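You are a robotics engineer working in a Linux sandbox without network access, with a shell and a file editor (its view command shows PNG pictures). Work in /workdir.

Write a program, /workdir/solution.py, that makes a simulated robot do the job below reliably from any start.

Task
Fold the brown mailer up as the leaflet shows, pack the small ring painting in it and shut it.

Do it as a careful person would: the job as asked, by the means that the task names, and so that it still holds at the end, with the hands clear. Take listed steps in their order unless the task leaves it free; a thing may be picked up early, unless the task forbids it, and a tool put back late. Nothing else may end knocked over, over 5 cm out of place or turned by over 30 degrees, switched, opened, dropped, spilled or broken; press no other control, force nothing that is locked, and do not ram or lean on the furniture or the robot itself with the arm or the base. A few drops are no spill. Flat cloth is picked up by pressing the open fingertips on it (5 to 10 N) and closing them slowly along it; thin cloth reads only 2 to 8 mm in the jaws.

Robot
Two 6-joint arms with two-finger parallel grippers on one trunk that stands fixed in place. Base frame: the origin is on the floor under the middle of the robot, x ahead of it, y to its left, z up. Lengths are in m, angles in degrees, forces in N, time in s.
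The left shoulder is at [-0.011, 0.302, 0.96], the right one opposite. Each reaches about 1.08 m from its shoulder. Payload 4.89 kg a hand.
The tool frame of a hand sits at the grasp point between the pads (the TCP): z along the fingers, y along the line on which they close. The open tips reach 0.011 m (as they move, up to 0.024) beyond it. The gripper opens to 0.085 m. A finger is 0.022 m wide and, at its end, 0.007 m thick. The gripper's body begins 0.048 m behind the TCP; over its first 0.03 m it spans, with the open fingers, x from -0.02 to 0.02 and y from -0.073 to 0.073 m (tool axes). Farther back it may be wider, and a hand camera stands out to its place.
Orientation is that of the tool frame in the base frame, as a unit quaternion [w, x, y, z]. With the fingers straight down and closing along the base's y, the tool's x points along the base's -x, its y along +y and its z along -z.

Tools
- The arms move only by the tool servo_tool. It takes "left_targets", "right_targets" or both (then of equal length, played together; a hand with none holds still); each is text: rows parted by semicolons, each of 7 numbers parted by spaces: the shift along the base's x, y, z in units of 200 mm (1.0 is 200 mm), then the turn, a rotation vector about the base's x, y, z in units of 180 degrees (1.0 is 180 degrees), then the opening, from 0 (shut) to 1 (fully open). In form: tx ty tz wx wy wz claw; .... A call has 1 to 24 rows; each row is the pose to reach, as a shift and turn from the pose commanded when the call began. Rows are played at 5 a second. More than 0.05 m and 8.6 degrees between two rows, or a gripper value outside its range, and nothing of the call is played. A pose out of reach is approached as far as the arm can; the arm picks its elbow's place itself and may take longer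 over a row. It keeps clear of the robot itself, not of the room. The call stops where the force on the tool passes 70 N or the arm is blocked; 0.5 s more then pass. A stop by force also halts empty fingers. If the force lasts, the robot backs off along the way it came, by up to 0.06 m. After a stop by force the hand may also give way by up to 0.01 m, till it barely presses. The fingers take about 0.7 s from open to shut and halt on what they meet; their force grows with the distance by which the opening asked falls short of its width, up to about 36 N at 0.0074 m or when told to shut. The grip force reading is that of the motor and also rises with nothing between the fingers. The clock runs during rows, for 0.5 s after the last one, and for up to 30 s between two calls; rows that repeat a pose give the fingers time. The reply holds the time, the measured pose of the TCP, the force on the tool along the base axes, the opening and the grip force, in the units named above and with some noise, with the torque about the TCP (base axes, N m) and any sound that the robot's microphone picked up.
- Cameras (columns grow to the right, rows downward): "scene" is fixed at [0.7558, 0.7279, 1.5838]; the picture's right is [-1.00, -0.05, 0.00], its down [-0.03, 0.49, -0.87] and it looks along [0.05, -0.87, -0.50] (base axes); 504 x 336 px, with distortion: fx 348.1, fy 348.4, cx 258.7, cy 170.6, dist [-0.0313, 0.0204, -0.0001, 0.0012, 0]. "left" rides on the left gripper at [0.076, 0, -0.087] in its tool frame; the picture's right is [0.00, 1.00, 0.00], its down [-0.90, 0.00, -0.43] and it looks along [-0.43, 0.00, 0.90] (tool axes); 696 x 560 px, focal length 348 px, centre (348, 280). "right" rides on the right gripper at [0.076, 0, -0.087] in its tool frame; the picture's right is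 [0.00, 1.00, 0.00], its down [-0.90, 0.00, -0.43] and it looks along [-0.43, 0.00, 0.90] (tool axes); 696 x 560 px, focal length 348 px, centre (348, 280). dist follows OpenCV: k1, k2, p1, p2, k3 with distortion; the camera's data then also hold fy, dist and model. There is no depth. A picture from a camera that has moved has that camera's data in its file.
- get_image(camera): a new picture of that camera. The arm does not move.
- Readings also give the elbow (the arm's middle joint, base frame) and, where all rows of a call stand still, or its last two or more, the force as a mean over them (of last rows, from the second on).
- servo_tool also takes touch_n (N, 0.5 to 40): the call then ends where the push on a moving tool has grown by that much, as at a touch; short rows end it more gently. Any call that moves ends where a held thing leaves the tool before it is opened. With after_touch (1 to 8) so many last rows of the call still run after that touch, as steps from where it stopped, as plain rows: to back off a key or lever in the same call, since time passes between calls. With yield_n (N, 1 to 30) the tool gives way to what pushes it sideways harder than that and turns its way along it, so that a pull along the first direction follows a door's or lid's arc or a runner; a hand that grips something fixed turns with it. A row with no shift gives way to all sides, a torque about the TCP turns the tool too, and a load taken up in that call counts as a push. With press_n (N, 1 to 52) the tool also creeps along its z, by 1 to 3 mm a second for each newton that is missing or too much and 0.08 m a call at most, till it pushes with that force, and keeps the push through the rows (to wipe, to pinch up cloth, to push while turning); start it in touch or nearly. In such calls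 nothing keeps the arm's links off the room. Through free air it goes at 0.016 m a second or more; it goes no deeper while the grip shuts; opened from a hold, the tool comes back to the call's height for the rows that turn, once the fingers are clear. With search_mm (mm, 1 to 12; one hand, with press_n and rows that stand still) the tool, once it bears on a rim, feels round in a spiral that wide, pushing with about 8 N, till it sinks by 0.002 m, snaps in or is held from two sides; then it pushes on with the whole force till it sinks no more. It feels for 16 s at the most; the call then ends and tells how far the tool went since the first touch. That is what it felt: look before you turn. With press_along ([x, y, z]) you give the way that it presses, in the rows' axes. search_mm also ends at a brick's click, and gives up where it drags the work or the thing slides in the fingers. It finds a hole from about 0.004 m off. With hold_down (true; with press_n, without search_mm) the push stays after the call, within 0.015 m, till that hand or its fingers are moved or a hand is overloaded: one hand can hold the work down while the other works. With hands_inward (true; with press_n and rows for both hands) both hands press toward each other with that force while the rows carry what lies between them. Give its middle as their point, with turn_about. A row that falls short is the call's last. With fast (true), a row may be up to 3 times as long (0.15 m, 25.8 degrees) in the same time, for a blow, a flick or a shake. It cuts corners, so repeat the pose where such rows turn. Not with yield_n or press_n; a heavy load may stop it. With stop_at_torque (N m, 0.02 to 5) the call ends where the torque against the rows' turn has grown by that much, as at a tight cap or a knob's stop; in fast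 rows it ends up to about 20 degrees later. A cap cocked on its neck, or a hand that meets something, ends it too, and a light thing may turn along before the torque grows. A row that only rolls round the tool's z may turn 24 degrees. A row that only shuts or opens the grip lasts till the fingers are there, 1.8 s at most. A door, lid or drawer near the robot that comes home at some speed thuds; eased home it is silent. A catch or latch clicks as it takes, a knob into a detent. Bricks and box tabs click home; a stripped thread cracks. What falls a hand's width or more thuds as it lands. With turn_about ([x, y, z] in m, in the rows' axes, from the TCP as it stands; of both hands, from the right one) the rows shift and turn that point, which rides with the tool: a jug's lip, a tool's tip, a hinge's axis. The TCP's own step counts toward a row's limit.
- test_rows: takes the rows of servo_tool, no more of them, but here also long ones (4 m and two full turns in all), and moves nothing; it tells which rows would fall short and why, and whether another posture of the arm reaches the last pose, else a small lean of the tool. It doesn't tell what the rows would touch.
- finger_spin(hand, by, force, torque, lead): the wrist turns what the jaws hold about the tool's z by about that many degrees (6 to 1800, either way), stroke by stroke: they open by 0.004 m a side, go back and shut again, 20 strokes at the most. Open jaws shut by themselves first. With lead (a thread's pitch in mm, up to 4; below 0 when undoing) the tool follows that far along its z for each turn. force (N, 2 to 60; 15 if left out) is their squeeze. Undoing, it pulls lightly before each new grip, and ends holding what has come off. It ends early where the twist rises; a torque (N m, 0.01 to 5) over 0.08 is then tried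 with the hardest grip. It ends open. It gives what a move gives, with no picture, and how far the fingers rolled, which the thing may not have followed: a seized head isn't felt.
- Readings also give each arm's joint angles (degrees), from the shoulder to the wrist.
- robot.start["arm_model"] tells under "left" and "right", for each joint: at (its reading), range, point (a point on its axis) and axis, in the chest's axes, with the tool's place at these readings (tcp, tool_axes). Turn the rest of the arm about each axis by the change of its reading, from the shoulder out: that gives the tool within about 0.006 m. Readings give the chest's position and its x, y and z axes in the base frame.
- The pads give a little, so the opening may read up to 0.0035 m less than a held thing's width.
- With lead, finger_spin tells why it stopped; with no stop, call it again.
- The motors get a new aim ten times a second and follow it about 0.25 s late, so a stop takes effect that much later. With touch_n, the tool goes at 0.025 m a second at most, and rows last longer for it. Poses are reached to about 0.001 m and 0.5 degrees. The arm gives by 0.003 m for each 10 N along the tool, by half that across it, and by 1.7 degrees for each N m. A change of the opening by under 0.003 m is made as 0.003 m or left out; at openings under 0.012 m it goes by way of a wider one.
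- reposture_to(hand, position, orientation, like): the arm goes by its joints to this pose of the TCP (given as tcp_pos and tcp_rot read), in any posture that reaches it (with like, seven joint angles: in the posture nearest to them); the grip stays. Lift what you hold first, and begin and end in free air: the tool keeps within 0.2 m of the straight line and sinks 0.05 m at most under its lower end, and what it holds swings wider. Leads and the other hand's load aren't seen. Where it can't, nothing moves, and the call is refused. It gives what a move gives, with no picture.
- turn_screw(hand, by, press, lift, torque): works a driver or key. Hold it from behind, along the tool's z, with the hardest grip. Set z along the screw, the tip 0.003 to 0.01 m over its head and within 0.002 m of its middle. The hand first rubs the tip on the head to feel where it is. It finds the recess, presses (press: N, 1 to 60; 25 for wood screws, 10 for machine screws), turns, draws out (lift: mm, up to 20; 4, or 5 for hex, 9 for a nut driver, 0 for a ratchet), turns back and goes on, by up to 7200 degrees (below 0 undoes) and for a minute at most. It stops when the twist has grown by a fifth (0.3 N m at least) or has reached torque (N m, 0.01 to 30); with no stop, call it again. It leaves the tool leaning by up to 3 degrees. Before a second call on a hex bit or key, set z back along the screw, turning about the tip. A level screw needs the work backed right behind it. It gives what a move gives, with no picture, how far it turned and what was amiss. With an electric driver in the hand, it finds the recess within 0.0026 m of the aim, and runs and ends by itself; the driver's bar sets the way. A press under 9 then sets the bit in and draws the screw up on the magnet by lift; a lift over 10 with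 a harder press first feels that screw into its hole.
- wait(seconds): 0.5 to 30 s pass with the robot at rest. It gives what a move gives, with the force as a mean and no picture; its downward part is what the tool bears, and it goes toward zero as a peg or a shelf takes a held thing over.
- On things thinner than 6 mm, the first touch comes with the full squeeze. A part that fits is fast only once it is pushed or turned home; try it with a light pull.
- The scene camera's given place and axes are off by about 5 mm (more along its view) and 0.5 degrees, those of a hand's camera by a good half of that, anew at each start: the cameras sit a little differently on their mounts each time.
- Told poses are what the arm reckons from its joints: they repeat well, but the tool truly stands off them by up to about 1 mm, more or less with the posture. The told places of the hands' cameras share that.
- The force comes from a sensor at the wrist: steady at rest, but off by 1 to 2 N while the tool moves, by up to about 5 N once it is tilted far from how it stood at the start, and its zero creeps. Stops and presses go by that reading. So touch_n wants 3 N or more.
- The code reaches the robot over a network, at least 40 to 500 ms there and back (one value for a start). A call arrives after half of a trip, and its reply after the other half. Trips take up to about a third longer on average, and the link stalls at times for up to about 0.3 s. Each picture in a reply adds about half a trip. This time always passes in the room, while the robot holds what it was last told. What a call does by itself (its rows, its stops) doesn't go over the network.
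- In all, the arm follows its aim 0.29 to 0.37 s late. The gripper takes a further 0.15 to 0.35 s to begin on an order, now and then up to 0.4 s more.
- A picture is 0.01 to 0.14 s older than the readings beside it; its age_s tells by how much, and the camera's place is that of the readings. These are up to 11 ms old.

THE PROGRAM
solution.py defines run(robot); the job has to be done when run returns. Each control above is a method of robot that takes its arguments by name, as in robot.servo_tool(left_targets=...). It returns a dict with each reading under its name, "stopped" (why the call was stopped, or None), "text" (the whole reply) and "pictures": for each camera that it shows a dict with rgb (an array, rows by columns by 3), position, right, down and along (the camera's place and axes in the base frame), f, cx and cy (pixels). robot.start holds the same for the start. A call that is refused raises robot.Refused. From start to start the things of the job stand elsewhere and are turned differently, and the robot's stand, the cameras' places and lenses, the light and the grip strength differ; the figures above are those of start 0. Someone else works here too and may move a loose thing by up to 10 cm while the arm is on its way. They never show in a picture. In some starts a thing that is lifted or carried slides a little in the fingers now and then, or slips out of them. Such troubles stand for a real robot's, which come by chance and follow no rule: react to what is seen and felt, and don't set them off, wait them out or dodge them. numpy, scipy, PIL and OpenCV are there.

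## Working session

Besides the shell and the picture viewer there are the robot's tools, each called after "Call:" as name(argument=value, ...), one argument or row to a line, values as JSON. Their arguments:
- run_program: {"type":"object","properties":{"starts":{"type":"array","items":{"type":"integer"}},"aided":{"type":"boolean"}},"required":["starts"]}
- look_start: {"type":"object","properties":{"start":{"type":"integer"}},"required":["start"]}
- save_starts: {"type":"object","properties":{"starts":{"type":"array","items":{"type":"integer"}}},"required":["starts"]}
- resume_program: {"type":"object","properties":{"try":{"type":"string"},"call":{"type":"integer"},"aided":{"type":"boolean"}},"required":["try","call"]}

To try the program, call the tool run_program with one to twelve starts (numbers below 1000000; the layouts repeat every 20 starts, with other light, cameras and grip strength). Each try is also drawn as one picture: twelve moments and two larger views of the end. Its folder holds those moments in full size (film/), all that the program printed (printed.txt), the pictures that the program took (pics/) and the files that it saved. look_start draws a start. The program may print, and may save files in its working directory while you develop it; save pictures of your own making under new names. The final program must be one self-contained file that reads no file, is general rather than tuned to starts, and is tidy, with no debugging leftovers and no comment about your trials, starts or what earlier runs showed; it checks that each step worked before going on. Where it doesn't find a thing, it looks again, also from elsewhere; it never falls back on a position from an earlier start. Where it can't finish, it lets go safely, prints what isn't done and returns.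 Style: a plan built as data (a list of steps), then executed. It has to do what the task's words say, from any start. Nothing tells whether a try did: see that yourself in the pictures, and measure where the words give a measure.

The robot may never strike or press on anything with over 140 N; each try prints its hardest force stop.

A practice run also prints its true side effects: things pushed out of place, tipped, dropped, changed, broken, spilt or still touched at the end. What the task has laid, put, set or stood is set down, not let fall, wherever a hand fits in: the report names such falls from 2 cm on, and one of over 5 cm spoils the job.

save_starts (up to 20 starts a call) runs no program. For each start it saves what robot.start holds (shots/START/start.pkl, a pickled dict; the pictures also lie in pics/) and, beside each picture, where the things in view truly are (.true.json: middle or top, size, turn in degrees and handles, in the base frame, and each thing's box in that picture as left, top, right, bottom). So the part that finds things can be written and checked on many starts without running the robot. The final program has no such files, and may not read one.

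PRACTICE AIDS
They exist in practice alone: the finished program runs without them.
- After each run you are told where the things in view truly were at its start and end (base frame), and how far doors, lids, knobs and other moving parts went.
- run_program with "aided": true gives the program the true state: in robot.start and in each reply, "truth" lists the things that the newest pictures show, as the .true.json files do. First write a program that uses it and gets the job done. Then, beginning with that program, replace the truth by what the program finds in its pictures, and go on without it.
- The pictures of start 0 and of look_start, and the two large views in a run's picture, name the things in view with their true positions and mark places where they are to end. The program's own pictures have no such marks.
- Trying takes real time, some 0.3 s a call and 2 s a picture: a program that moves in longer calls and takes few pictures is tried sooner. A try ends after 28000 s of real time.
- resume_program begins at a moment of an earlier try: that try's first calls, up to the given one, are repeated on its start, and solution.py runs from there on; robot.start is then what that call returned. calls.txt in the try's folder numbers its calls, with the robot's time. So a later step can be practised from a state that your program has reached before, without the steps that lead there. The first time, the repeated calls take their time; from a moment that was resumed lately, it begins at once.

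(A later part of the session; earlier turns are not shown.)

```bash
cd /workdir && cat src/50_poses.py src/60_job.py
```

```text
# ---------------------------------------------------------------- poses of the hands

ENDS = {"front": -1, "back": 1}
WALL_OVERFOLD, EAR_OVERFOLD, WING_OVERFOLD = 147.0, 145.0, 148.0    # card springs back by about 60 degrees


def dipping(way, pitch):
    """The unit vector that points `pitch` degrees below the level direction `way`."""
    return way * cosd(pitch) - UP * sind(pitch)


def vantage(target, azimuth, slant, span):
    """The camera `span` mm from the target, which it sees above the open fingers."""
    inward = -heading(azimuth)
    axes = tool_axes(dipping(inward, 108 - slant), -inward)
    return target - MM * span * dipping(inward, 90 - slant) - axes @ CAMERA_PLACE, axes, FULL_OPEN


def pinch(box, panel, folds, spot, way, camera, lift=0.0):
    """The pads on both faces of a panel. The tips' `spot` and the fingers' `way` are given on the flat blank."""
    turn, shift = fold(folds)[panel]
    axes = box.axes @ turn @ tool_axes(heading(way), camera * heading(way + 90))
    return tip_pose(box.to_base(turn @ [*spot, CARD / 2] + shift + lift * UP), axes)


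def ear_pinch(box, wall, angle):
    """The ear on side +1 is the handle by which a wall is folded."""
    end = ENDS[wall]
    return pinch(box, wall, {wall: angle}, (116, 85 * end), 180 + 30 * end, end, lift=1.0)


def floor_hold(box, side, height):
    """The shut fingers over the box's floor, leaning away from `side`, where the other hand works."""
    return tip_pose(box.at(-38 * side, -10, height), tool_axes(dipping(side * box.u, 70), -side * box.u))


def sweep(hinge, radius, angle, pitch, gap):
    """Where the shut fingertips, dipping by `pitch`, push an upright tab that has turned in by `angle`."""
    along, normal = np.array([cosd(angle), -sind(angle)]), np.array([sind(angle), cosd(angle)])
    stand_off = CARD / 2 + gap + PAD_HALF_WIDTH * abs(normal[1]) + TIP_THICKNESS * sind(pitch) * normal[0]
    return hinge + radius * along + stand_off * normal


def ear_push(box, side, end, angle, gap=0.0):
    u, v = sweep((90, BASE_V + 1), 42, angle, 42, gap)
    return tip_pose(box.at(side * u, end * v, 13), tool_axes(dipping(-side * box.u, 42), -box.v))


def ear_draw(box, side):
    """Each finger comes down on one ear of this side; as the fingers close, they pull both walls upright."""
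    return [tip_pose(box.at(side * u, 0, height), tool_axes(-UP, side * box.u), opening) for u, height, opening in
            ((98, 100, 85), (98, 66, 85), (97, 55, 85), (96, 51, 76), (95, 49, 66), (94, 47, 58))]


def ear_clamp(box, side):
    """The tips of both ears of this side between the pads; held so, the ears keep both walls as they stand."""
    return tip_pose(box.at(side * 90, 8, 12), tool_axes(dipping(box.v, 58), box.v))


def side_pose(box, side, u, height, pitch, opening=0.0):
    """At a side wall, with the pad's end of the lower, or outer, finger at `u` and `height`."""
    inward = -side * box.u
    middle = box.at(side * u, -8, height) + MM * opening / 2 * dipping(inward, pitch - 90)
    return tip_pose(middle, tool_axes(dipping(inward, pitch), -box.v), opening)


def side_raise(box, side, lever=100):
    """From under the side panel, `lever` mm from its crease: raise the outer wall, then open the fingers against it.

    The fingers slide toward the crease all the while, so that they do not lift the box. They open
    slowly, or the lower one would ride over the wall's upper edge.
    """
    poses = [side_pose(box, side, u, -20, 0) for u in (230, BASE_U + lever)]
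    for angle in range(0, 91, 9):
        radius, under = np.interp(angle, (0, 90), (lever, 45)), CARD / 2 + TIP_THICKNESS * cosd(angle)
        poses.append(side_pose(box, side, BASE_U + radius * cosd(angle) + under * sind(angle),
                               CARD / 2 + radius * sind(angle) - under * cosd(angle), 0))
    return poses + [side_pose(box, side, 95, 45 - opening / 10, -6, opening)
                    for opening in range(12, 67, 9) for _ in range(2)]


def side_roll(box, side, pitches):
    """The lower finger holds the outer wall; as the hand tips, the upper one rolls the inner wall over it."""
    return [side_pose(box, side, 95, 38, pitch, np.interp(pitch, (0, 90), (66, 45))) for pitch in pitches]


def side_squeeze(box, side):
    """Shut the fingers on the double wall while they sink along it."""
    stages = ((37, 15), (30, 11), (24, 9), (19, 9), (14, 9.5), (9, 10), (5, 10))
    return [side_pose(box, side, 95, height, 90, opening) for opening, height in stages for _ in range(2)]


def painting_grip(middle, along, up, tilt, opening=0.0):
    """The pads on the painting's faces near its top; the hand leans by `tilt` toward the end that `along` points to."""
    axes = tool_axes(-up * cosd(tilt) - along * sind(tilt), up * sind(tilt) - along * cosd(tilt))
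    return opened(tip_pose(middle + MM * (min(38, tilt) * along + 27 * up), axes, PAINTING_THICKNESS), opening)


def leaning_grip(box, side, v, angle, lift, tilt, opening=0.0):
    """That grip when the painting's lower edge is `lift` mm over the floor at `v` and it leans to the front."""
    up, face = dipping(-box.v, -angle), dipping(box.v, angle - 90)
    middle = box.at(0, v, CARD + lift) + MM * (PAINTING_HEIGHT * up + PAINTING_THICKNESS * face) / 2
    return painting_grip(middle, side * box.u, up, tilt, opening)


def painting_descent(box, side):
    """The painting's upper edge rests on one pad and slides down it while the hand comes upright."""
    poses = []
    for v, angle, pitch, opening, overlap in ((44, 45, 48, 21, 17), (46, 40, 57, 29, 14), (48, 34, 67, 37, 11),
                                              (50, 28, 76, 45, 9), (52, 22, 83, 52, 7), (53, 17, 87, 57, 5),
                                              (58, 12, 90, 62, 2)):
        edge = box.at(0, v, CARD) + MM * PAINTING_HEIGHT * dipping(-box.v, -angle)
        fingers, across = dipping(box.v, pitch), dipping(box.v, pitch - 90)
        poses.append(tip_pose(edge + MM * (overlap * fingers + opening / 2 * across),
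                              tool_axes(fingers, -side * box.u), opening))
    return poses


WING_STYLES = {1: (25, 45), -1: (10, 15)}   # side -> the holding hand's lean and the pushing hand's dip


def lid_hold(box, side):
    """The upright lid held from above, leaning away from the wing on `side`."""
    return pinch(box, "lid", UPRIGHT, (-15 * side, 223), -90 + side * WING_STYLES[side][0], -side)


def wing_push(box, side, angle, gap=0.0):
    pitch = WING_STYLES[side][1]
    u, v = sweep((LID_U, BASE_V), 31, angle, pitch, gap)
    return tip_pose(box.at(side * u, v, 120), tool_axes(dipping(-side * box.u, pitch), -box.v))


def tray_hold(box):
    return pinch(box, "front", UPRIGHT, (-42, -93), 60, 1)


def flap_pinch(box, lid, flap):
    return pinch(box, "flap", {**UPRIGHT, "lid": lid, "flap": flap}, (0, FLAP_HINGE_V + 10), -90, 1)


def roof_points(box, lid, flap):
    """Where the rear fingertip meets the lid, and the front one the flap, from outside."""
    placed = fold({**UPRIGHT, "lid": lid, "flap": flap})
    return [box.to_base(placed[name][0] @ [0, FLAP_HINGE_V + way, 0] + placed[name][1])
            for name, way in (("lid", -46), ("flap", 28))]


def roof_pose(box, lid, flap):
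    """The open fingers astride the flap's crease: their opening sets the flap's angle, their place the lid's."""
    rear, front = roof_points(box, lid, flap)
    return tip_pose((rear + front) / 2, tool_axes(cross(box.u, front - rear), box.u),
                    np.linalg.norm(rear - front) / MM)


def one_finger(box, point, finger, pitch, opening):
    """The rear (-1) or front (+1) fingertip on `point`, the hand dipping toward the front."""
    return tip_pose(point - finger * MM * opening / 2 * dipping(-box.v, pitch - 90),
                    tool_axes(dipping(-box.v, pitch), box.u), opening)


def lid_tuck(box, start=0.0):
    """Catch the flap, bend it under the lid and bring the lid down till the flap is behind the front wall."""
    def since(lid):
        return start + lid * (1 - start / 77)

    caught = [one_finger(box, roof_points(box, since(lid), flap)[1] + MM * gap * dipping(box.v, -55 - start),
                         1, pitch + 0.75 * start, 70)
              for lid, flap, pitch, gap in ((0, 55, 66, 25), (0, 55, 66, 2), (14, 62, 62, 0))]
    bent = [roof_pose(box, since(lid), flap) for lid, flap in
            ((22, 75), (24, 90), (25, 105), (26, 122), (45, 122), (65, 122), (77, 120))]
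    return caught + bent + [lid_press(box, 77, 98, 54), lid_press(box, 77)]


def lid_press(box, lid, pitch=90, opening=70):
    return one_finger(box, roof_points(box, lid, 90)[0], -1, pitch, opening)


# ---------------------------------------------------------------- what the robot knows

class Job:
    """The hands, and what the right hand's camera has shown of the mailer, the painting and the counter."""

    def __init__(self, robot):
        self.robot, self.room = robot, Room()
        self.left, self.right = Hand(robot, "left", self.room), Hand(robot, "right", self.room)
        self.left.other, self.right.other = self.right, self.left
        self.box, self.folds, self.locked, self.painting = None, {}, {}, None
        self.ground, self.first_views, self.height_felt = None, None, False
        self.stations = {}
        self.wary = True    # whether to glance at a thing before a hand closes in on it

    @property
    def edge(self):
        return self.room.edge

    @property
    def flat(self):
        return self.folds.get("front", 0) < 45

    def note_mailer(self, state):
        self.box, self.folds = frame_of(state), {name: state[name] for name in PANELS if state.get(name, 0) > 8}
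        self.room.things["mailer"] = self.box.to_base(card_points(self.folds))

    def note_painting(self, state):
        self.painting = state
        self.room.things["painting"] = PAINTING.rim(state)[0][::3]

    def packed(self):
        return np.abs(self.box.to_local(frame_of(self.painting).origin)[:2]).max() < BASE_V + 10

    def picture(self):
        return View(self.robot.get_image(camera="right")["pictures"]["right"], self.right)

    def view_of(self, target, azimuth=-90, span=430, slants=(18, 30, 42)):
        """A picture of the target, from as near to this azimuth (from the counter's edge) as the arm gets."""
        for turn, slant, more in sorted(itertools.product(range(-120, 121, 15), slants, (0, 100, 200)),
                                        key=lambda option: abs(option[0]) + 3 * option[1] + option[2]):
            pose = vantage(target, self.edge.yaw + azimuth + turn, slant, span + more)
            if self.right.room_at([pose], self.left.joints, in_air=True) > 5 and self.right.route(pose):
                self.right.travel(pose, settle=1)
                self.left.busy = self.right.busy = False
                return self.picture()
        raise Trouble("the right hand's camera cannot get a view")

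    def beside_painting(self, view):
        """The view without the part in which a painting that stands in the box hides the card."""
        if self.painting and self.painting["lean"] > 45 and self.packed():
            view = copy.copy(view)
            view.seen = view.seen & (cv2.dilate(PAINTING.mask(view, self.painting), np.ones((15, 15), np.uint8)) == 0)
        return view, card_evidence(view, self.edge)

    def recognise(self, view, hoped):
        """Note the mailer as the picture shows it, with or without the folds `hoped` for; tell whether it does."""
        for turns in ((0,), range(-60, 61, 20)):
            state, share = find_mailer(*self.beside_painting(view), state_of(self.box, self.folds),
                                       hoped, self.locked, turns)
            if share > 0.55:
                self.note_mailer(state)
                return True
        return False

    def look(self, hoped=None):
        """Find the mailer anew, from elsewhere and farther off if need be; return the picture that shows it."""
        middle = self.room.things["mailer"].mean(axis=0)
        for azimuth, span in ((-90, 430), (-45, 430), (-135, 430), (-90, 560)):
            view = self.view_of(middle, azimuth, span)
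            if self.recognise(view, hoped or {}):
                return view
        raise Trouble("the mailer is not to be seen")

    def look_for_painting(self):
        """Find the painting outside the box, near where it was last or else along the counter."""
        here = self.edge.to_local(self.box.origin)[0]
        spots = [painting_pose(self.painting)[0]] if self.painting else []
        for spot in spots + [self.edge.at(here + along, 150) for along in (-250, -500, 0, 300, 550)]:
            for _ in range(2):
                state, share = find_painting([self.view_of(spot, azimuth, 380) for azimuth in (-90, 0)], self.edge)
                if share > 0.25:
                    return self.note_painting(state)
                if share < 0.1:
                    break
                spot = painting_pose(state)[0]
        raise Trouble("the painting is not to be seen")

    def confirm(self, thing="mailer"):
        """Glance at the thing before a hand closes in: it has to lie where it was seen."""
        if not self.wary:
            return
        view = self.picture()
        if thing == "painting" and not self.packed():
            share = agreement(view, painting_evidence(view, self.edge), PAINTING, self.painting)
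        else:
            share = agreement(*self.beside_painting(view), MAILER, state_of(self.box, self.folds))
        if share < 0.25:
            raise Trouble(f"the {thing} is no longer where it was")
```

```bash
cd /workdir && cat src/70_moving.py
```

```text
# ---------------------------------------------------------------- finding things and moving the mailer about

WORK_DEPTH = 70.0   # mm from the counter's edge to the mailer's middle: a finger then fits under its near side
PRESSED_TIP = 2.2   # mm above the counter that a fingertip reads when it presses on the flat card
SPOTS = [("front", (45, -88)), ("front", (116, -85)), ("base", (182, -28)), ("base", (182, 28)),
         ("back", (120, 86)), ("lid", (103, 190)), ("flap", (45, 256)), ("flap", (0, 256))]


def glimpse_blank(job):
    """The first sight of the blank and the counter's edge; the hand turns and tips till it has both."""
    hand, view = job.right, View(job.robot.start["pictures"]["right"], job.right)
    start = hand.pose
    for tip, turn in ((0, 0), (20, 0), (20, 45), (20, -45), (35, 0), (0, 0)):
        if tip or turn or hand.pose is not start:
            hand.move((start[0], turning(UP, turn) @ turning([0, -1, 0], tip) @ start[1], FULL_OPEN), settle=1)
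            view = job.picture()
        hand.brown = card_tint(view)
        state, share = find_blank(view)
        job.room.edge = find_counter_edge([view], MM * state["z"], job.left.arm.base) if share > 0.6 else None
        if job.edge:
            return job.note_mailer(state)
    raise Trouble("no flat mailer is to be seen on the counter")


def adjust_camera(job, height=None):
    """Correct the camera's mount so that all first views agree on the blank, at this height if it is known."""
    views, state = job.first_views
    spreads = dict(x=20, y=20, yaw=5, **({"z": 20} if height is None else {}))
    state, share = MAILER.fit([(view, card_evidence(view, job.edge)) for view in views],
                              state if height is None else {**state, "z": height / MM}, spreads, job.right.mount)
    if share < 0.7:
        raise Trouble("the pictures disagree on where the mailer lies")
    above = [view for view in views if job.edge.to_local(view.told_place)[1] > -30] or views
    edge = find_counter_edge(above, MM * state["z"], job.left.arm.base, job.edge) or job.edge
    job.room.edge = Frame([*edge.origin[:2], MM * state["z"]], edge.yaw)
    job.first_views = views, state


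def survey(job):
    """Look the counter over, from several sides."""
    job.right.mount[:] = 0
    if job.box is None:
        glimpse_blank(job)
    else:
        job.look()
    middle = job.box.to_base(BLANK_MIDDLE)
    views = [job.view_of(middle + MM * along * job.edge.u, azimuth)
             for along, azimuth in ((0, 0), (200, -90), (-220, -90), (0, -180))]
    job.first_views = views, state_of(job.box, {})
    adjust_camera(job)
    job.note_mailer(job.first_views[1])
    job.ground = Ground(job.edge, *job.first_views)
    painting, share = find_painting(views, job.edge)
    job.painting = painting if share > 0.1 else None
    if share > 0.25:
        job.note_painting(painting)
    else:
        job.look_for_painting()


def close_in(job, hand, ready, stand_off, thing="mailer"):
    """Go to the pose along the fingers, after a last glance at the thing."""
    hand.travel(backed(ready, stand_off), settle=1)
    job.confirm(thing)
    hand.approach(ready)


def shut_on(hand, thickness):
    hand.grip(0)
    if abs(hand.width - thickness) > 0.5 + thickness / 4:
        raise Trouble(f"the {hand.name} hand's fingers did not find what they were to hold")


def take_hold(job, hand, pose, opening, stand_off, thing="mailer"):
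    close_in(job, hand, opened(pose, opening), stand_off, thing)
    shut_on(hand, CARD if thing == "mailer" else PAINTING_THICKNESS)


def let_go(hand, opening, way):
    """Open the fingers and draw them back."""
    hand.grip(opening)
    hand.move(backed(hand.pose, way))


def press_floor(job, above, force):
    """The right hand's shut fingers go to the card and press; `above` gives their pose for a height."""
    hand = job.right
    hand.travel(above(150), settle=1)
    job.confirm()
    hand.move(above(75))
    hand.approach(above(14))
    hand.touch(above(-6), 5)
    hand.press(force, hold=True)
    if hand.force[2] < force / 2 or abs(job.box.to_local(hand.tip)[2] - CARD) > 9:
        raise Trouble("the right hand did not come to bear on the card")


def drag_blank(job):
    """Press on the flat blank and draw it to the counter's edge. The press also tells the counter's height."""
    hand, box = job.right, job.box
    station = job.edge.to_local(folding_station(job).to_base(BLANK_MIDDLE))[0]
    way = min((job.edge.at(station + along, WORK_DEPTH) - box.to_base(BLANK_MIDDLE) for along in range(-120, 161, 20)),
              key=lambda way: np.linalg.norm(way) / MM / 4 + crowding(
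                  job, [Frame(box.origin + part * way, box.yaw) for part in np.linspace(0, 1, 8)]))
    spot = max(itertools.product((-40, 0, 40), (0, 30, 90)), key=lambda spot: -abs(job.edge.to_local(
        box.at(*spot) + way)[1] - WORK_DEPTH) - abs(spot[0]) - abs(spot[1] - 30))
    axes = max((tool_axes(dipping(job.edge.v, pitch), heading(job.edge.yaw + side))
                for pitch in (90, 80) for side in (-90, -45, -135, 0)),
               key=lambda axes: min(AMPLE_ROOM, hand.room_at(
                   [tip_pose(box.at(*spot, height), axes) for height in (150, 0)], job.left.joints)))
    press_floor(job, lambda height: tip_pose(box.at(*spot, height), axes), 17)
    height = hand.tip[2]
    hand.press(17, moved(hand.pose, 1.1 * way), hold=True)
    height = min(height, hand.tip[2]) - MM * PRESSED_TIP
    hand.rise(20)
    if not job.height_felt:
        adjust_camera(job, height)
        job.height_felt = True
    job.note_mailer(state_of(Frame([*(box.origin + way)[:2], job.edge.origin[2]], box.yaw), job.folds))
    hand.move(moved(hand.pose, 0.07 * UP))


def crowding(job, frames, folds=None):
    """A cost for how near the mailer comes to other things in these places."""
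    points = card_points(job.folds if folds is None else folds)
    short = [max(0.0, 25 - job.ground.gap(frame.to_base(points))) for frame in frames]
    return 5 * (max(short) + np.mean(short))


def course(job, goal, turn, middle, via=None):
    """The mailer's places on its way to the goal. It turns about its point `middle`: at `via`, or as it goes."""
    stops = [(job.box.to_base(middle), 0)] + ([] if via is None else [(via, 0), (via, turn)])
    stops += [(goal.to_base(middle), turn)]
    frames = [job.box]
    for (first, turned), (last, to_turn) in zip(stops, stops[1:]):
        count = int(np.ceil(max(np.linalg.norm(last - first) / 0.02, abs(to_turn - turned) / 7)))
        frames += [Frame(first + part * (last - first), job.box.yaw + turned + part * (to_turn - turned)).shifted(
            -middle[0], -middle[1]) for part in np.arange(1, count + 1) / max(count, 1)]
    return frames


def blank_grips(job, frames):
    """Ways for the left hand to pinch the overhanging blank, each with its poses for as long as it overhangs."""
    for (panel, (u, v)), side, way, camera in itertools.product(SPOTS, (1, -1), range(0, 360, 15), (1, -1)):
        overhanging = itertools.takewhile(lambda frame: job.edge.to_local(frame.at(side * u, v))[1] < -22
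                                          and abs(wrap(frame.yaw + way - job.edge.yaw - 90)) < 55, frames)
        yield [pinch(frame, panel, {}, (side * u, v), way, camera, lift=0.7) for frame in overhanging]


def wall_grips(job, frames):
    """Ways for the right hand to carry the box along by its front wall."""
    for (u, way), camera in itertools.product(((0, 90), (20, 110), (-20, 70)), (1, -1)):
        yield [pinch(frame, "front", job.folds, (u, -84), way, camera, lift=0.5) for frame in frames]


def clear_of_card(job, pose):
    centres = pose[0] + MM * GRIPPER_BALLS[:, :3] @ pose[1].T
    return (distance.cdist(centres, job.room.things["mailer"]).min(axis=1) / MM - GRIPPER_BALLS[:, 3]).min() > 14


def stroke(job, goal):
    """Slide the mailer toward the goal, as far as one grip takes it."""
    hand, grips, middle, stand_off = ((job.left, blank_grips, BLANK_MIDDLE, 80) if job.flat else
                                      (job.right, wall_grips, np.zeros(3), 55))
    turn, along = wrap(goal.yaw - job.box.yaw), job.edge.to_local(goal.to_base(middle))[0]
    vias = [None] + [job.edge.at(along + u, depth) for u in range(-120, 161, 20)
                     for depth in ([WORK_DEPTH] if job.flat else [WORK_DEPTH, 50, 130])]
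    courses = [course(job, goal, way, middle, via) for via in vias for way in (turn, turn - np.sign(turn) * 360)]
    for frames in sorted(courses, key=lambda frames: 3 * len(frames) + crowding(job, frames))[:12]:
        best = (0, -np.inf, None)
        for poses in sorted((poses for poses in grips(job, frames) if poses[1:] and clear_of_card(job, poses[0])),
                            key=len, reverse=True):
            if len(poses) < best[0] or best[:2] >= (len(poses), AMPLE_ROOM):
                break
            rooms = np.minimum.accumulate([
                min(AMPLE_ROOM, hand.room_at([backed(pose, stand_off), pose, poses[i - (i > 0)]], hand.other.joints))
                for i, pose in enumerate(poses)])
            count = int((rooms > 4).sum())
            best = max(best, (count, rooms[count - 1], poses[:count]), key=lambda option: option[:2])
        if best[0] >= min(4, len(frames)):
            take_hold(job, hand, best[2][0], 32, stand_off)
            hand.move(*best[2][1:])
            job.note_mailer(state_of(frames[best[0] - 1], job.folds))
            return let_go(hand, 30, stand_off)
    raise Trouble("no grip is found that would move the mailer on")


def bring(job, goal):
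    """Slide the mailer about till it is seen at the goal."""
    for _ in range(8):
        miss = job.edge.to_local(job.box.origin) - job.edge.to_local(goal.origin)
        if abs(miss[0]) < 20 and abs(miss[1]) < 8 and abs(wrap(job.box.yaw - goal.yaw)) < 4:
            return
        if job.flat and job.edge.to_local(job.box.to_base(BLANK_MIDDLE))[1] > WORK_DEPTH + 30:
            drag_blank(job)
        else:
            stroke(job, goal)
        job.look()
    raise Trouble("the mailer does not get to where it is needed")


def room_for(job, tasks):
    """The least room that the tasks leave: each is a hand, its poses, and the pose of the other hand meanwhile."""
    room = AMPLE_ROOM + 6
    for hand, poses, other in tasks:
        beside = None if other is None else hand.other.arm.solve(other)
        room = min(room, hand.room_at(poses, beside))
    return room


def worth(room):
    """What room is worth against other costs: the first few degrees count most."""
    return min(10 * room, 100 * room - 180)


def folding_station(job, side=1):
    """Where the tray is folded: at the counter's edge, with this side toward the robot."""
    def station(along, side):
        return Frame(job.edge.at(along, WORK_DEPTH), job.edge.yaw - 90 * side)

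    def merit(along):
        box = station(along, 1)
        tasks = [(job.left, [backed(ear_pinch(box, wall, angle), way) for angle, way in
                             ((0, 70), (0, 0), (70, 0), (WALL_OVERFOLD, 0), (86, 60))], None) for wall in ENDS]
        for near in (1, -1):
            box = station(along, near)
            hold = floor_hold(box, near, CARD)
            tasks += [(job.right, [floor_hold(box, near, 150), hold], None),
                      (job.left, [ear_push(box, near, end, 90) for end in (1, -1)], hold),
                      (job.left, side_raise(box, near)[::8] + side_roll(box, near, (45, 90)), hold)]
        clamp = ear_clamp(box, 1)
        tasks += [(job.right, [backed(clamp, 70), clamp], None),
                  (job.left, ear_draw(box, -1)[::5] + side_squeeze(box, -1)[:1], clamp)]
        return (worth(room_for(job, tasks)) - crowding(job, [station(along, 1)], {})
                - crowding(job, [Frame(box.origin, yaw) for yaw in range(0, 360, 20)], UPRIGHT) / 3)

    if "folding" not in job.stations:
        here = job.edge.to_local(job.box.origin)[0]
        job.stations["folding"] = max(here + np.arange(-300, 301, 20), key=lambda u: merit(u) - abs(u - here) / 20)
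    return station(job.stations["folding"], side)


def turned_station(job):
    return folding_station(job, -1)


def closing_station(job):
    """Where the box is packed and shut: there both hands reach its lid, and the painting can be brought in."""
    def merit(box):
        flap = [flap_pinch(box, 0, 0), flap_pinch(box, -18, 104)]
        tasks = [(job.right, flap, None), (job.left, [backed(tray_hold(box), 60), tray_hold(box)], None),
                 (job.right, lid_tuck(box)[::2], None)]
        for side in (1, -1):
            holder, hold = job.left if side > 0 else job.right, lid_hold(box, side)
            tasks += [(holder, [backed(hold, 80), hold], None),
                      (holder.other, [wing_push(box, side, 0, 50), wing_push(box, side, WING_OVERFOLD)], hold)]
        room = room_for(job, tasks)
        if room > 0:
            room = min(room, laying_side(job, box)[0], standing_side(job, box, hand, tilt)[0])
        return (worth(room) - crowding(job, [box]) - abs(wrap(box.yaw - job.edge.yaw - 60)) / 3
                + job.edge.to_local(box.origin)[1])

    if "closing" not in job.stations:
        hand, tilt, _ = painting_pick(job)
        places = itertools.product(range(-120, 211, 30), (WORK_DEPTH, 50), range(30, 91, 15))
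        job.stations["closing"] = max((Frame(job.edge.at(job.stations["folding"] + along, depth), job.edge.yaw + turn)
                                       for along, depth, turn in places), key=merit)
    return job.stations["closing"]
```

```bash
cd /workdir && cat src/80_skills.py src/90_plan.py
```

```text
# ---------------------------------------------------------------- folding, packing and shutting

OVERHANG_DEPTH = 16.0   # mm from the counter's edge to the middle of a painting that is to be pinched there


def fold_wall(job, wall):
    """The left hand takes the wall by its ear, bends it well past upright and eases it back."""
    hand, box, start = job.left, job.box, job.folds.get(wall, 0.0)
    take_hold(job, hand, ear_pinch(box, wall, start), 36, 70)
    hand.move(*[ear_pinch(box, wall, angle) for angle in np.linspace(start, WALL_OVERFOLD, 20)[1:]])
    hand.dwell()
    hand.move(*[ear_pinch(box, wall, angle) for angle in np.linspace(WALL_OVERFOLD, 90, 9)[1:]])
    hand.grip(25)
    hand.move(backed(hand.pose, 60), moved(backed(hand.pose, 60), 0.05 * box.u))


def hold_floor(job, side):
    box = job.box
    press_floor(job, lambda height: floor_hold(box, side, height), 20)


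def leave_floor(job):
    job.right.rise(15)
    job.right.move(moved(job.right.pose, 0.13 * UP))


def fold_ears(job, side):
    """The right hand holds the floor down; the left one sweeps both ears of this side into the box."""
    hand, box = job.left, job.box
    outward = MM * side * box.u
    hold_floor(job, side)
    for end in (1, -1):
        start = ear_push(box, side, end, 0, gap=16)
        arc = [ear_push(box, side, end, angle) for angle in np.linspace(0, EAR_OVERFOLD, 14)]
        hand.travel(moved(start, 60 * outward))
        hand.move(start, *arc)
        hand.dwell()
        hand.move(moved(arc[-1], 125 * outward))
    hand.move(moved(hand.pose, 50 * outward))
    leave_floor(job)


def hold_walls(job, side):
    """Walls that lean outward would lift their ears into the side wall's way.

    So the left hand draws the walls upright by the near ears, and the right hand clamps the far ones.
    """
    hand, clamp = job.left, opened(ear_clamp(job.box, -side), 46)
    above, ready, *draw = ear_draw(job.box, side)
    job.right.travel(backed(clamp, 75))
    hand.travel(above)
    close_in(job, job.right, clamp, 75)
    hand.approach(ready)
    for pose in draw:
        hand.move(pose, shift=0.006, settle=1)
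    shut_on(job.right, CARD)
    hand.move(moved(hand.pose, 0.06 * UP))


def roll_side(job, side):
    """The left hand raises the side wall, rolls it over the ears and presses its tabs into the floor."""
    hand, box = job.left, job.box
    first = not job.locked
    (hold_walls if first else hold_floor)(job, side)
    ready, *raising = side_raise(box, side, 100 if job.folds.get(("outer", side), 0) < 15 else 50)
    hand.travel(ready, settle=3)
    hand.move(*raising)
    hand.move(*side_roll(box, side, range(0, 61, 6)))
    hand.move(*side_roll(box, side, range(66, 91, 6)))
    hand.move(side_pose(box, side, 95, 17, 90, 45), shift=0.008)
    hand.sounds = ""
    hand.move(*side_squeeze(box, side), settle=1)
    if hand.width > 16:
        raise Trouble("the inner wall did not go down into the box")
    hand.grip(30)
    hand.move(side_pose(box, side, 105, 70, 90, 30), side_pose(box, side, 87, 66, 90), settle=3)
    hand.touch(side_pose(box, side, 87, 50, 90), 5)
    hand.press(22)
    if "click" in hand.sounds:
        job.locked |= side_wall(side)
    hand.rise(30)
    hand.move(side_pose(box, side, 230, 100, 70))
    if first:
        let_go(job.right, 30, 90)
    else:
        leave_floor(job)


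def painting_pick(job, box=None):
    """The hand, tilt and pose with which the painting is best taken, to be stood in the box if that is given."""
    middle, axes = painting_pose(job.painting)
    standing = {(hand, tilt): standing_side(job, box, hand, tilt)[0] if box else np.inf
                for hand in (job.right, job.left) for tilt in range(20, 81, 10)}

    def option(holding, along, up, skew):
        hand, tilt = holding
        pose = painting_grip(middle, turning(up, skew) @ along, up, tilt, min(FULL_OPEN, 50 + 1.5 * abs(skew)))
        fingers = finger_balls(pose[2])
        room = min(standing[holding], hand.room_at([backed(pose, 70), pose, moved(pose, 0.06 * UP)]),
                   job.room.gap_to_counter(pose[0] + MM * fingers[:, :3] @ pose[1].T, fingers[:, 3]))
        return (3 * min(room, AMPLE_ROOM) - abs(skew) - abs(tilt - 40) / 8 - 2 * (hand is job.left),
                room, hand, tilt, pose)

    ups = [up for up in (axes[:, 1], -axes[:, 1]) if up[2] > -0.5]
    skews = range(-24, 25, 4) if job.painting["lean"] > 45 else [0]
    _, room, *pick = max((option(*choice) for choice in itertools.product(
        standing, (axes[:, 0], -axes[:, 0]), ups, skews)), key=lambda found: found[0])
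    if room < 1:
        raise Trouble("the painting is out of reach")
    return pick


def draw_painting(job):
    """Lying flat, the painting is too wide for the fingers: two fingertips draw it till it overhangs the edge."""
    edge, rim = job.edge, job.edge.to_local(PAINTING.rim(job.painting)[0])
    along, depth, _ = edge.to_local(painting_pose(job.painting)[0])
    behind = rim[np.abs(np.abs(rim[:, 0] - along) - 28) < 6, 1].max() + PAD_HALF_WIDTH

    def stroke_with(pitch, camera):
        return [tip_pose(edge.at(along, v, height), tool_axes(dipping(edge.v, pitch), camera * edge.v), 50)
                for v, height in ((behind + 20, 90), (behind + 20, 7), (behind - depth + OVERHANG_DEPTH, 7))]

    hand, poses = max(((hand, stroke_with(pitch, camera)) for hand in (job.right, job.left)
                       for pitch in (90, 75, 60) for camera in (-1, 1)),
                      key=lambda option: min(AMPLE_ROOM, option[0].room_at(option[1])))
    hand.travel(poses[0])
    hand.approach(poses[1])
    hand.move(poses[2], shift=0.012)
    clear = moved(hand.pose, 0.008 * edge.v)
    hand.move(clear, moved(clear, 0.12 * UP))


def standing_side(job, box, hand, tilt):
    """The room, and the side from which this hand best stands the painting in the box."""
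    return max((min(AMPLE_ROOM + 6, hand.room_at([leaning_grip(box, side, *PAINTING_LEAN, lift, tilt)
                                                  for lift in (90, 0)])), side) for side in (1, -1))


def laying_poses(box, side):
    """The right hand takes the leaning painting from above and draws its foot to the back wall."""
    return [leaning_grip(box, side, v, angle, lift, 0)
            for v, angle, lift in ((*PAINTING_LEAN, 0), (-38, 72, 4), (0, 60, 4), (44, 45, 4), (44, 45, -4))]


def laying_side(job, box):
    """The room, and the side that the right hand's camera is best turned away from, to lay the painting down."""
    return max((min(AMPLE_ROOM + 6, job.right.room_at(laying_poses(box, side) + painting_descent(box, side)[::3])), side)
               for side in (1, -1))


def stand_painting(job):
    """Take the painting from its holder, or from where it has slipped to, and stand it against the front wall."""
    job.look_for_painting()
    for _ in range(4):
        if job.painting["lean"] > 45 or job.edge.to_local(painting_pose(job.painting)[0])[1] < OVERHANG_DEPTH + 6:
            break
        draw_painting(job)
        job.look_for_painting()
    box = job.box
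    hand, tilt, grip = painting_pick(job, box)
    side = standing_side(job, box, hand, tilt)[1]
    take_hold(job, hand, grip, grip[2], 70, "painting")
    corners = (job.room.things.pop("painting")[::6] - grip[0]) @ grip[1] / MM
    hand.load = np.c_[corners, np.full(len(corners), 6.0)]
    hand.move(moved(hand.pose, 0.03 * UP), shift=0.01)
    hand.move(moved(hand.pose, 0.03 * UP))
    hand.travel(painting_grip(box.at(0, -35, 120), side * box.u, UP, tilt))
    hand.move(leaning_grip(box, side, *PAINTING_LEAN, 25, tilt))
    hand.touch(leaning_grip(box, side, *PAINTING_LEAN, -4, tilt), 3)
    hand.load = hand.load[:0]
    job.note_painting(leaning_painting(box))
    let_go(hand, 34, 90)
    if hand is job.left:
        hand.move(moved(hand.pose, -0.12 * job.edge.v))


def lay_painting(job):
    """Lay the leaning painting flat on the box's floor."""
    if job.painting["lean"] < 45:
        return
    hand, box = job.right, job.box
    side = laying_side(job, box)[1]
    middle, axes = painting_pose(job.painting)
    _, *carry, down = laying_poses(box, side)
    take_hold(job, hand, painting_grip(middle, side * box.u, axes[:, 1], 0), 40, 70, "painting")
    hand.move(*carry, shift=0.02)
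    hand.touch(down, 3)
    if hand.width < PAINTING_THICKNESS / 2:
        raise Trouble("the painting has slipped from the fingers")
    for pose in painting_descent(box, side):
        hand.move(pose, settle=1)
    clear = moved(hand.pose, -0.006 * box.v)
    hand.move(clear, moved(clear, 0.12 * UP))


def fold_wing(job, side):
    """One hand holds the lid while the other sweeps this wing in."""
    box = job.box
    holder, pusher = (job.left, job.right) if side > 0 else (job.right, job.left)
    start = wing_push(box, side, 0, gap=12)
    beside = moved(start, 0.045 * side * box.u)
    pusher.travel(moved(beside, -0.07 * box.v))
    take_hold(job, holder, lid_hold(box, side), 40, 80)
    pusher.move(beside, start, *[wing_push(box, side, angle) for angle in np.linspace(0, WING_OVERFOLD, 14)])
    pusher.dwell()
    out = wing_push(box, side, 75, gap=25)
    pusher.move(wing_push(box, side, 110), wing_push(box, side, 75), out, moved(out, 0.06 * side * box.u))
    let_go(holder, 40, 80)
    job.left.move(moved(job.left.pose, -0.1 * job.edge.v))


def fold_flap(job):
    """The left hand holds the tray while the right one bends the flap over the lid's edge."""
    hand, box, start = job.right, job.box, job.folds.get("flap", 0.0)
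    hand.travel(backed(opened(flap_pinch(box, 0, start), 36), 70))
    take_hold(job, job.left, tray_hold(box), 24, 60)
    take_hold(job, hand, flap_pinch(box, 0, start), 36, 70)
    hand.move(*[flap_pinch(box, -18 * min(1, 1.5 * part), start + (104 - start) * part)
                for part in np.arange(1, 15) / 14], settle=6)
    hand.move(flap_pinch(box, -9, 80), flap_pinch(box, 0, 58))
    let_go(hand, 30, 60)
    let_go(job.left, 24, 60)
    job.left.move(moved(job.left.pose, -0.1 * box.u))


def shut_lid(job):
    """Tuck the flap in behind the front wall and press the lid home."""
    hand, box, start = job.right, job.box, job.folds.get("lid", 0.0)
    ready, first, *rest = lid_tuck(box, start) if start < 60 else [lid_press(box, lid) for lid in (45, 62)]
    hand.travel(ready, settle=1)
    job.confirm()
    hand.approach(first)
    for pose in rest:
        hand.move(pose, shift=0.012, settle=1)
    hand.touch(moved(lid_press(box, 90), -0.004 * UP), 8)
    hand.press(15)
    hand.rise(8)
    hand.move(moved(hand.pose, 0.08 * UP))


# ---------------------------------------------------------------- checks

def surveyed(job, _):
    return "painting" in job.room.things


def overhanging(job, _):
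    job.look()
    return job.height_felt and job.edge.to_local(job.box.to_base(BLANK_MIDDLE))[1] < WORK_DEPTH + 30


def creased(job, folds):
    """The picture shows these panels at about these angles."""
    job.look(folds)
    return all(abs(job.folds.get(name, 0) - angle) < 20 for name, angle in folds.items())


def locked(job, folds):
    """The wall's tabs have clicked into the floor, and the picture shows the box so."""
    job.look(folds)
    return folds.keys() <= job.locked.keys()


def painting_inside(job, _):
    state = find_packed(job.look(), job.box)
    if state:
        job.note_painting(state)
    return state is not None


def painting_flat(job, _):
    return painting_inside(job, _) and job.painting["lean"] < 45


def lid_down(job, folds):
    """From above a lid that stands ajar looks shut, so the camera also looks from the side."""
    if not creased(job, folds):
        return False
    view = job.view_of(job.box.at(0, 0, WALL), job.box.yaw - job.edge.yaw - 180, 380, (54, 66))
    state, _ = MAILER.fit([(view, card_evidence(view, job.edge))], state_of(job.box, {**job.folds, "lid": 82.0}),
                          dict(x=0.3, y=0.3, lid=3), reaches=(4, 3, 3))
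    return state["lid"] > 85


# ---------------------------------------------------------------- the plan

# The mailer is brought to the step's `station`; `folds` are the angles that its panels have once the step is done.
Step = namedtuple("Step", "name station action arguments check folds", defaults=({},))

PLAN = [
    Step("find the mailer and the painting", None, survey, (), surveyed),
    Step("draw the blank to the counter's edge", None, drag_blank, (), overhanging),
    Step("fold the front wall up", folding_station, fold_wall, ("front",), creased, {"front": 82.0}),
    Step("fold the back wall up", folding_station, fold_wall, ("back",), creased, {"back": 80.0}),
    Step("fold the first two ears in", folding_station, fold_ears, (1,), creased, ears(1)),
    Step("fold the other two ears in", turned_station, fold_ears, (-1,), creased, ears(-1)),
    Step("roll the first side wall over and lock it", turned_station, roll_side, (-1,), locked, side_wall(-1)),
    Step("roll the other side wall over and lock it", folding_station, roll_side, (1,), locked, side_wall(1)),
    Step("stand the painting in the box", closing_station, stand_painting, (), painting_inside),
    Step("lay the painting flat", None, lay_painting, (), painting_flat),
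    Step("fold one wing of the lid in", closing_station, fold_wing, (1,), creased, {("wing", 1): 84.0}),
    Step("fold the other wing in", closing_station, fold_wing, (-1,), creased, {("wing", -1): 84.0}),
    Step("fold the flap", closing_station, fold_flap, (), creased, {"flap": 55.0}),
    Step("shut the lid", closing_station, shut_lid, (), lid_down, {"lid": 90.0, "flap": 90.0}),
]
TRIES = 4


def withdraw(job):
    """The hands that are at work set down what they carry, let go and draw back."""
    for hand in (job.left, job.right):
        if hand.busy:
            hand.pose = hand.measured(hand.pose[2])
            if len(hand.load):
                hand.touch(moved(hand.pose, -0.25 * UP), 5)
                hand.load = hand.load[:0]
            hand.grip(min(FULL_OPEN, hand.width + 20))
            hand.play(densify(hand.pose, [backed(hand.pose, 80)]))
            hand.busy = False


def carry_out(job, step):
    """Do the step and see that it worked, trying again if it did not; tell whether it is done."""
    for attempt in range(TRIES):
        job.wary = attempt == 0
        try:
            withdraw(job)
            if attempt and step.check(job, step.folds):
                return True
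            if step.station:
                bring(job, step.station(job))
            step.action(job, *step.arguments)
            if step.check(job, step.folds):
                return True
            print(f"{step.name}: it has not worked")
        except (Trouble, job.robot.Refused) as trouble:
            print(f"{step.name}: {trouble}")
    return False


def run(robot):
    job = Job(robot)
    for number, step in enumerate(PLAN):
        if not carry_out(job, step):
            withdraw(job)
            print("Not done: " + "; ".join(left.name for left in PLAN[number:]))
            return
    print("The mailer is folded, packed and shut.")
```

```bash
cd /workdir && cat mk.sh exp/log.py exp/x.py sg.sh lg.sh fakeall.sh ed.py; cat devlib.py | head -80
```

```text
#!/bin/bash
# mk.sh [exp.py] : sources + development helpers (+ experiment)
cd /workdir; cat src/[1-9]*.py devlib.py "$@" > solution.py; python3 -m py_compile solution.py

# ---- development: logging
ONLY[:]=[]
NAMES={'front':'front wall','back':'back wall','lid':'lid','flap':'tuck flap'}
for _s,_n in ((1,'right'),(-1,'left')):
    for _a,_b in (('front ear','front ear'),('back ear','back ear'),('outer','outer wall'),('top','wall top'),('inner','inner wall'),('wing','lid wing')): NAMES[_a,_s]=_n+' '+_b
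def truefolds(r):
    T=things(r); return {k:T['brown mailer '+n]['now'] for k,n in NAMES.items() if 'brown mailer '+n in T}
DEV=dict(step='',n=0,truth=None,calls=0)
def note(*a):
    with open('log.txt','a') as f: print(*a,file=f)
def keep_state(job):
    return dict(box=job.box,folds=dict(job.folds),painting=job.painting,locked=dict(job.locked),edge=job.room.edge,things=dict(job.room.things),ground=job.ground,stations=dict(job.stations),felt=job.height_felt)
def plain(x):
    if isinstance(x,Frame): return ('Frame',x.origin,x.yaw)
    if isinstance(x,Ground): return ('Ground',x.edge.origin,x.edge.yaw,x.gaps)
    if isinstance(x,dict): return {k:plain(v) for k,v in x.items()}
    return x
def unplain(x):
    if isinstance(x,tuple) and x and isinstance(x[0],str) and x[0]=='Frame': return Frame(*x[1:])
    if isinstance(x,tuple) and x and isinstance(x[0],str) and x[0]=='Ground':
        g=Ground.__new__(Ground); g.edge=Frame(*x[1:3]); g.gaps=x[3]; return g
    if isinstance(x,dict): return {k:unplain(v) for k,v in x.items()}
    return x
def _picture(job):
    import sys
    hand=job.right
    r=job.robot.get_image(camera=hand.name); pic=r['pictures'][hand.name]; DEV['truth']=r; DEV['calls']+=1
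    f=sys._getframe(1); tag=f.f_code.co_name; tag=f.f_back.f_code.co_name if tag=='view_of' else tag
    st=keep_state(job); st.pop('ground'); st.pop('things')
    e=dict(pic=dict(pic),truth=r.get('truth'),hand=hand.name,tag=tag,step=DEV['step'],mount=hand.mount.copy(),brown=job.right.brown,state=plain(st),t=max(h.reply['t'] for h in (job.left,job.right)),
           L={k:v for k,v in job.left.reply.items() if k.startswith('left_')},R={k:v for k,v in job.right.reply.items() if k.startswith('right_')})
    pickle.dump(e,open('p%03d.pkl'%DEV['n'],'wb')); 
    T=things(r) if r.get('truth') else {}
    note(' pic %d %s'%(DEV['n'],tag),angles(r) if T and tag=='look' and DEV.get('angles') else ''); DEV['n']+=1
    return View(pic,hand)
Job.picture=_picture
class Spy:
    def __init__(s,robot): s.robot=robot; s.start=robot.start; s.Refused=robot.Refused; s.get_image=robot.get_image; s.wait=robot.wait; s.test_rows=robot.test_rows; s.job=None
    def servo_tool(s,**kw):
        import sys
        r=s.robot.servo_tool(**kw); DEV['calls']+=1; n='left' if 'left_targets' in kw else 'right'; f=sys._getframe(1); names=[]
        while f and len(names)<5: names.append(f.f_code.co_name+(':%d'%f.f_lineno if len(names)>=1 else '')); f=f.f_back
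        names=[x for x in names if not x.startswith(('play','_carry','carry_out','run'))]
        h=getattr(s.job,n); old=h.reply; h.reply=r; b=s.job.box; F=h.force; t=h.tip; w=h.width; h.reply=old
        extra={k:v for k,v in r.items() if ('reach' in k or not k.startswith(('left','right','chest'))) and k not in('text','t','truth','pictures','stopped')}
        note('  %d t%.0f %s'%(DEV['calls'],r['t'],n[0]),'/'.join(x.split(':')[0] for x in names[:3][::-1]),b.to_local(t).round(1) if b else '','w%.1f'%w,(F@b.axes).round(1) if b else '',' '.join((k[:22]+':'+str(v)[:90*('reach' in k or 'heard' in k)]) for k,v in extra.items()),(r['stopped'] or '')[:70]*(not extra))
        if any(p in x for p in DEV.get('peek',()) for x in names):
            T={}
            for c in DEV.get('cams',('right',)): T.update(things(s.robot.get_image(camera=c))); DEV['calls']+=1
            q={'truth':list(T.values())}; note('      ',angles(q).split('([')[0],'box %s %.1f tilt %s'%(b.to_local(truebox(q).origin)[:2].round(1),wrap(truebox(q).yaw-b.yaw),T['brown mailer'].get('tilt')) if 'brown mailer' in T else '',
                 (b.to_local(T['small ring painting']['centre']).round(0),T['small ring painting']['tilt']) if 'small ring painting' in T and 'painting' in DEV['step'][1] else '')
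        return r
_carry_out=carry_out
def carry_out(job,step):
    i=PLAN.index(step); DEV['step']=(i,step.name); note('STEP',i,step.name,'calls',DEV['calls'])
    pickle.dump(dict(state=plain(keep_state(job)),calls=DEV['calls'],n=DEV['n'],hands={h.name:dict(pose=h.pose,home=h.home,mount=h.mount,brown=h.brown) for h in (job.left,job.right)},
                     model={k:job.robot.start[k] for k in ('arm_model','chest position')}),open('step%02d.pkl'%i,'wb'))
    if i>=DEV.get('stop',99): return True
    return _carry_out(job,step)
_print=print
def print(*a,**k):
    _print(*a,**k)
    if 'file' not in k: note('PRINT',*a)
_Job_init=Job.__init__
def _init(job,robot):
    spy=Spy(robot); spy.job=job
    if 'resume' in DEV:
        S=pickle.load(open('/workdir/runs/%s/step%02d.pkl'%DEV['resume'],'rb')); r=robot.wait(seconds=0.5); spy.start={**r,**S['model']}
    _Job_init(job,spy)
    if 'resume' in DEV:
        s=unplain(S['state']); job.box,job.folds,job.painting,job.locked,job.room.edge,job.room.things,job.ground,job.stations,job.height_felt=[s[k] for k in ('box','folds','painting','locked','edge','things','ground','stations','felt')]
        for h in (job.left,job.right): h.__dict__.update(S['hands'][h.name])
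        DEV['calls']=S['calls']+1; DEV['n']=S['n']
        global carry_out
        inner=carry_out; carry_out=lambda job,step: True if PLAN.index(step)<DEV['resume'][1] else inner(job,step)
Job.__init__=_init

def short(k): return k if isinstance(k,str) else {'front ear':'fe','back ear':'be'}.get(k[0],k[0])+'+-'[k[1]<0]
def _T():
    r=DEV['truth']; return things(r) if r and r.get('truth') else {}
_find_mailer=find_mailer
def find_mailer(view,evidence,last,hoped,locked,turns):
    st,share=_find_mailer(view,evidence,last,hoped,locked,turns); txt=''; tf={}
    if 'brown mailer' in _T():
        b=truebox(DEV['truth']); tf=truefolds(DEV['truth']); txt='err %s y%.1f'%(b.to_local(frame_of(st).origin).round(1),wrap(st['yaw']-b.yaw))
    note('  SEE %.0f%%'%(100*share),txt,'moved %s y%.0f'%(frame_of(last).to_local(frame_of(st).origin)[:2].round(0),wrap(st['yaw']-last['yaw'])),
         ' '.join('%s %.0f%s'%(short(k),a,'/%.0f'%tf[k] if k in tf else '') for k,a in st.items() if k in PANELS and k not in locked))
    return st,share
_agreement=agreement
def agreement(*a):
    x=_agreement(*a); note('  AGREE %.0f%%'%(100*x)); return x
def _perr(st):
    p=_T().get('small ring painting')
    return None if st is None else 'lean %.0f heel %.0f'%(st['lean'],st['heel'])+(' err %s y%.1f tilt %s'%(Frame(p['centre'],p['yaw']).to_local(painting_pose(st)[0]).round(1),wrap(2*(st['yaw']-p['yaw']))/2,p['tilt']) if p else '')
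_find_painting,_find_packed=find_painting,find_packed
def find_painting(*a):
    st,share=_find_painting(*a); note('  PAINT %.0f%%'%(100*share),_perr(st)); return st,share
def find_packed(*a):
    st=_find_packed(*a); note('  PACKED',_perr(st)); return st
TRIES=3
#!/bin/bash
# sg.sh run... : what was seen, a line for each run
for r in "$@"; do echo "== $r"; grep "STEP\|SEE\|AGREE\|PAINT\|PACKED\|PRINT" /workdir/runs/$r/log.txt | sed 's/STEP \([0-9]*\) .* calls \([0-9]*\)/#\1@\2/; s/AGREE /g/; s/SEE //; s/  */ /g; s/\[ /[/g; s/moved \[-\?[0-2]\. -\?[0-2]\.\] y-\?[01]//; s/lean 90 heel 0//' | tr -d '\n' | sed 's/  */ /g'; echo; done
#!/bin/bash
# lg.sh run : compact log
grep -v "view_of\|withdraw\|confirm" /workdir/runs/$1/log.txt | sed 's/  */ /g; s/back ear/be/g; s/front ear/fe/g; s/\[ /[/g; s/take_hold/th/; s/travel\/move/trav/; s/stopped in row/stop/' | cut -c1-${2:-170}
#!/bin/bash
cd /workdir; ./py fake.py 0 1 2 3 4 5 6 7 8 9 > /tmp/f1.txt 2>&1 & 
cd /workdir; ./py fake.py 10 11 12 13 14 15 16 17 18 19 > /tmp/f2.txt 2>&1; wait; cat /tmp/f1.txt /tmp/f2.txt | sed 's/calls [0-9]* pics [0-9]* //'
def sub(f,a,b,n=1):
    f='/workdir/src/'+f if '/' not in f else f
    s=open(f).read(); assert s.count(a)>=1,(f,a); open(f,'w').write(s.replace(a,b) if n==0 else s.replace(a,b,n))

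# ---- development only
import json, pickle, os, time
np.set_printoptions(suppress=True,precision=4,linewidth=200)
ONLY=['lid']
def things(r):
    t=r['truth']; t=t['things'] if isinstance(t,dict) else t
    return {x['name']:x for x in t}
def angles(r):
    if 'truth' not in r: return ''
    T=things(r); m=T.get('brown mailer',{})
    return ', '.join('%s %.0f'%(k[13:].replace('right','R').replace('left','L').replace(' wall',''),v['now']) for k,v in sorted(T.items()) if 'now' in v and abs(v['now'])>1.5 and (not ONLY or any(o in k for o in ONLY)))+' '+str((m.get('centre'),m.get('yaw'),m.get('tilt')))
def truebox(r):
    T=things(r); ref={'brown mailer':('centre',0,0),'brown mailer back wall':('pivot',0,61.5),'brown mailer front wall':('pivot',0,-61.5),'brown mailer left outer wall':('pivot',-93.2,0),'brown mailer right outer wall':('pivot',93.2,0)}
    A=[];Bq=[]; ys=[np.radians(T['brown mailer']['yaw'])]
    for k,(f,u,v) in ref.items():
        if k in T: A.append([u/1000,v/1000]); Bq.append(T[k][f][:2])
    yaw=ys[0]; A=np.array(A);Bq=np.array(Bq)
    if len(A)>=4:
        a=A-A.mean(0); b=Bq-Bq.mean(0); y2=np.arctan2((a[:,0]*b[:,1]-a[:,1]*b[:,0]).sum(),(a*b).sum()); yaw=yaw+0.5*((y2-yaw+np.pi)%(2*np.pi)-np.pi)
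    R=np.array([[np.cos(yaw),-np.sin(yaw)],[np.sin(yaw),np.cos(yaw)]])
    return Frame([*(Bq-A@R.T).mean(0),0.911],np.degrees(yaw))
def startdata(k): return pickle.load(open(f'/workdir/shots/{k%20}/start.pkl','rb'))
def trueedge(k):
    "origin at the foot of the left base; u along the edge to the right, v into the counter"
    a,c=json.load(open('/workdir/edges.json'))[str(k%20)]; n=heading(a); L=np.array([0.06,0.42,0.911])
    return Frame(L+n*(c-n@L),a-90)
def say(h,tag='',fr=None):
    r=h.reply; F=h.force; p=h.measured(0); t=p[0]+p[1][:,2]*tip_reach(h.width)*MM
    extra={k:v for k,v in r.items() if not k.startswith(('left','right','chest')) and k not in('text','t','truth','pictures','stopped')}
    if fr: t=fr.to_local(t); F=F@fr.axes
    print('%-10s t%.0f %s tip'%(tag,r['t'],h.name[0]),np.round(t,1 if fr else 4),'w%.1f F'%h.width,np.round(F,1),angles(r),extra or '',(r['stopped'] or '')[:60])
def explain(h,poses):
    other=h.other.arm.body(h.other.joints)
    for i,p in enumerate(poses):
        j=h.arm.solve(p)
        if j is None: print('  no IK at',i,h.room.edge.to_local(p[0]).round(0)); continue
        b=h.arm.body(j); g=distance.cdist(b,other)/MM-BODY_RADII[:,None]-BODY_RADII
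        print(' ',i,h.room.edge.to_local(p[0]).round(0),j.round(0),'slack %.0f self %.0f %s counter %.0f stand %.0f air %.0f'%(h.arm.slack(j),g.min(),tuple(int(x) for x in np.unravel_index(g.argmin(),g.shape)),h.room.gap_to_counter(b[3:],BODY_RADII[3:]),h.arm.gap_to_stand(b[11:],BODY_RADII[11:]),h.room_at([p],None,True)))
```

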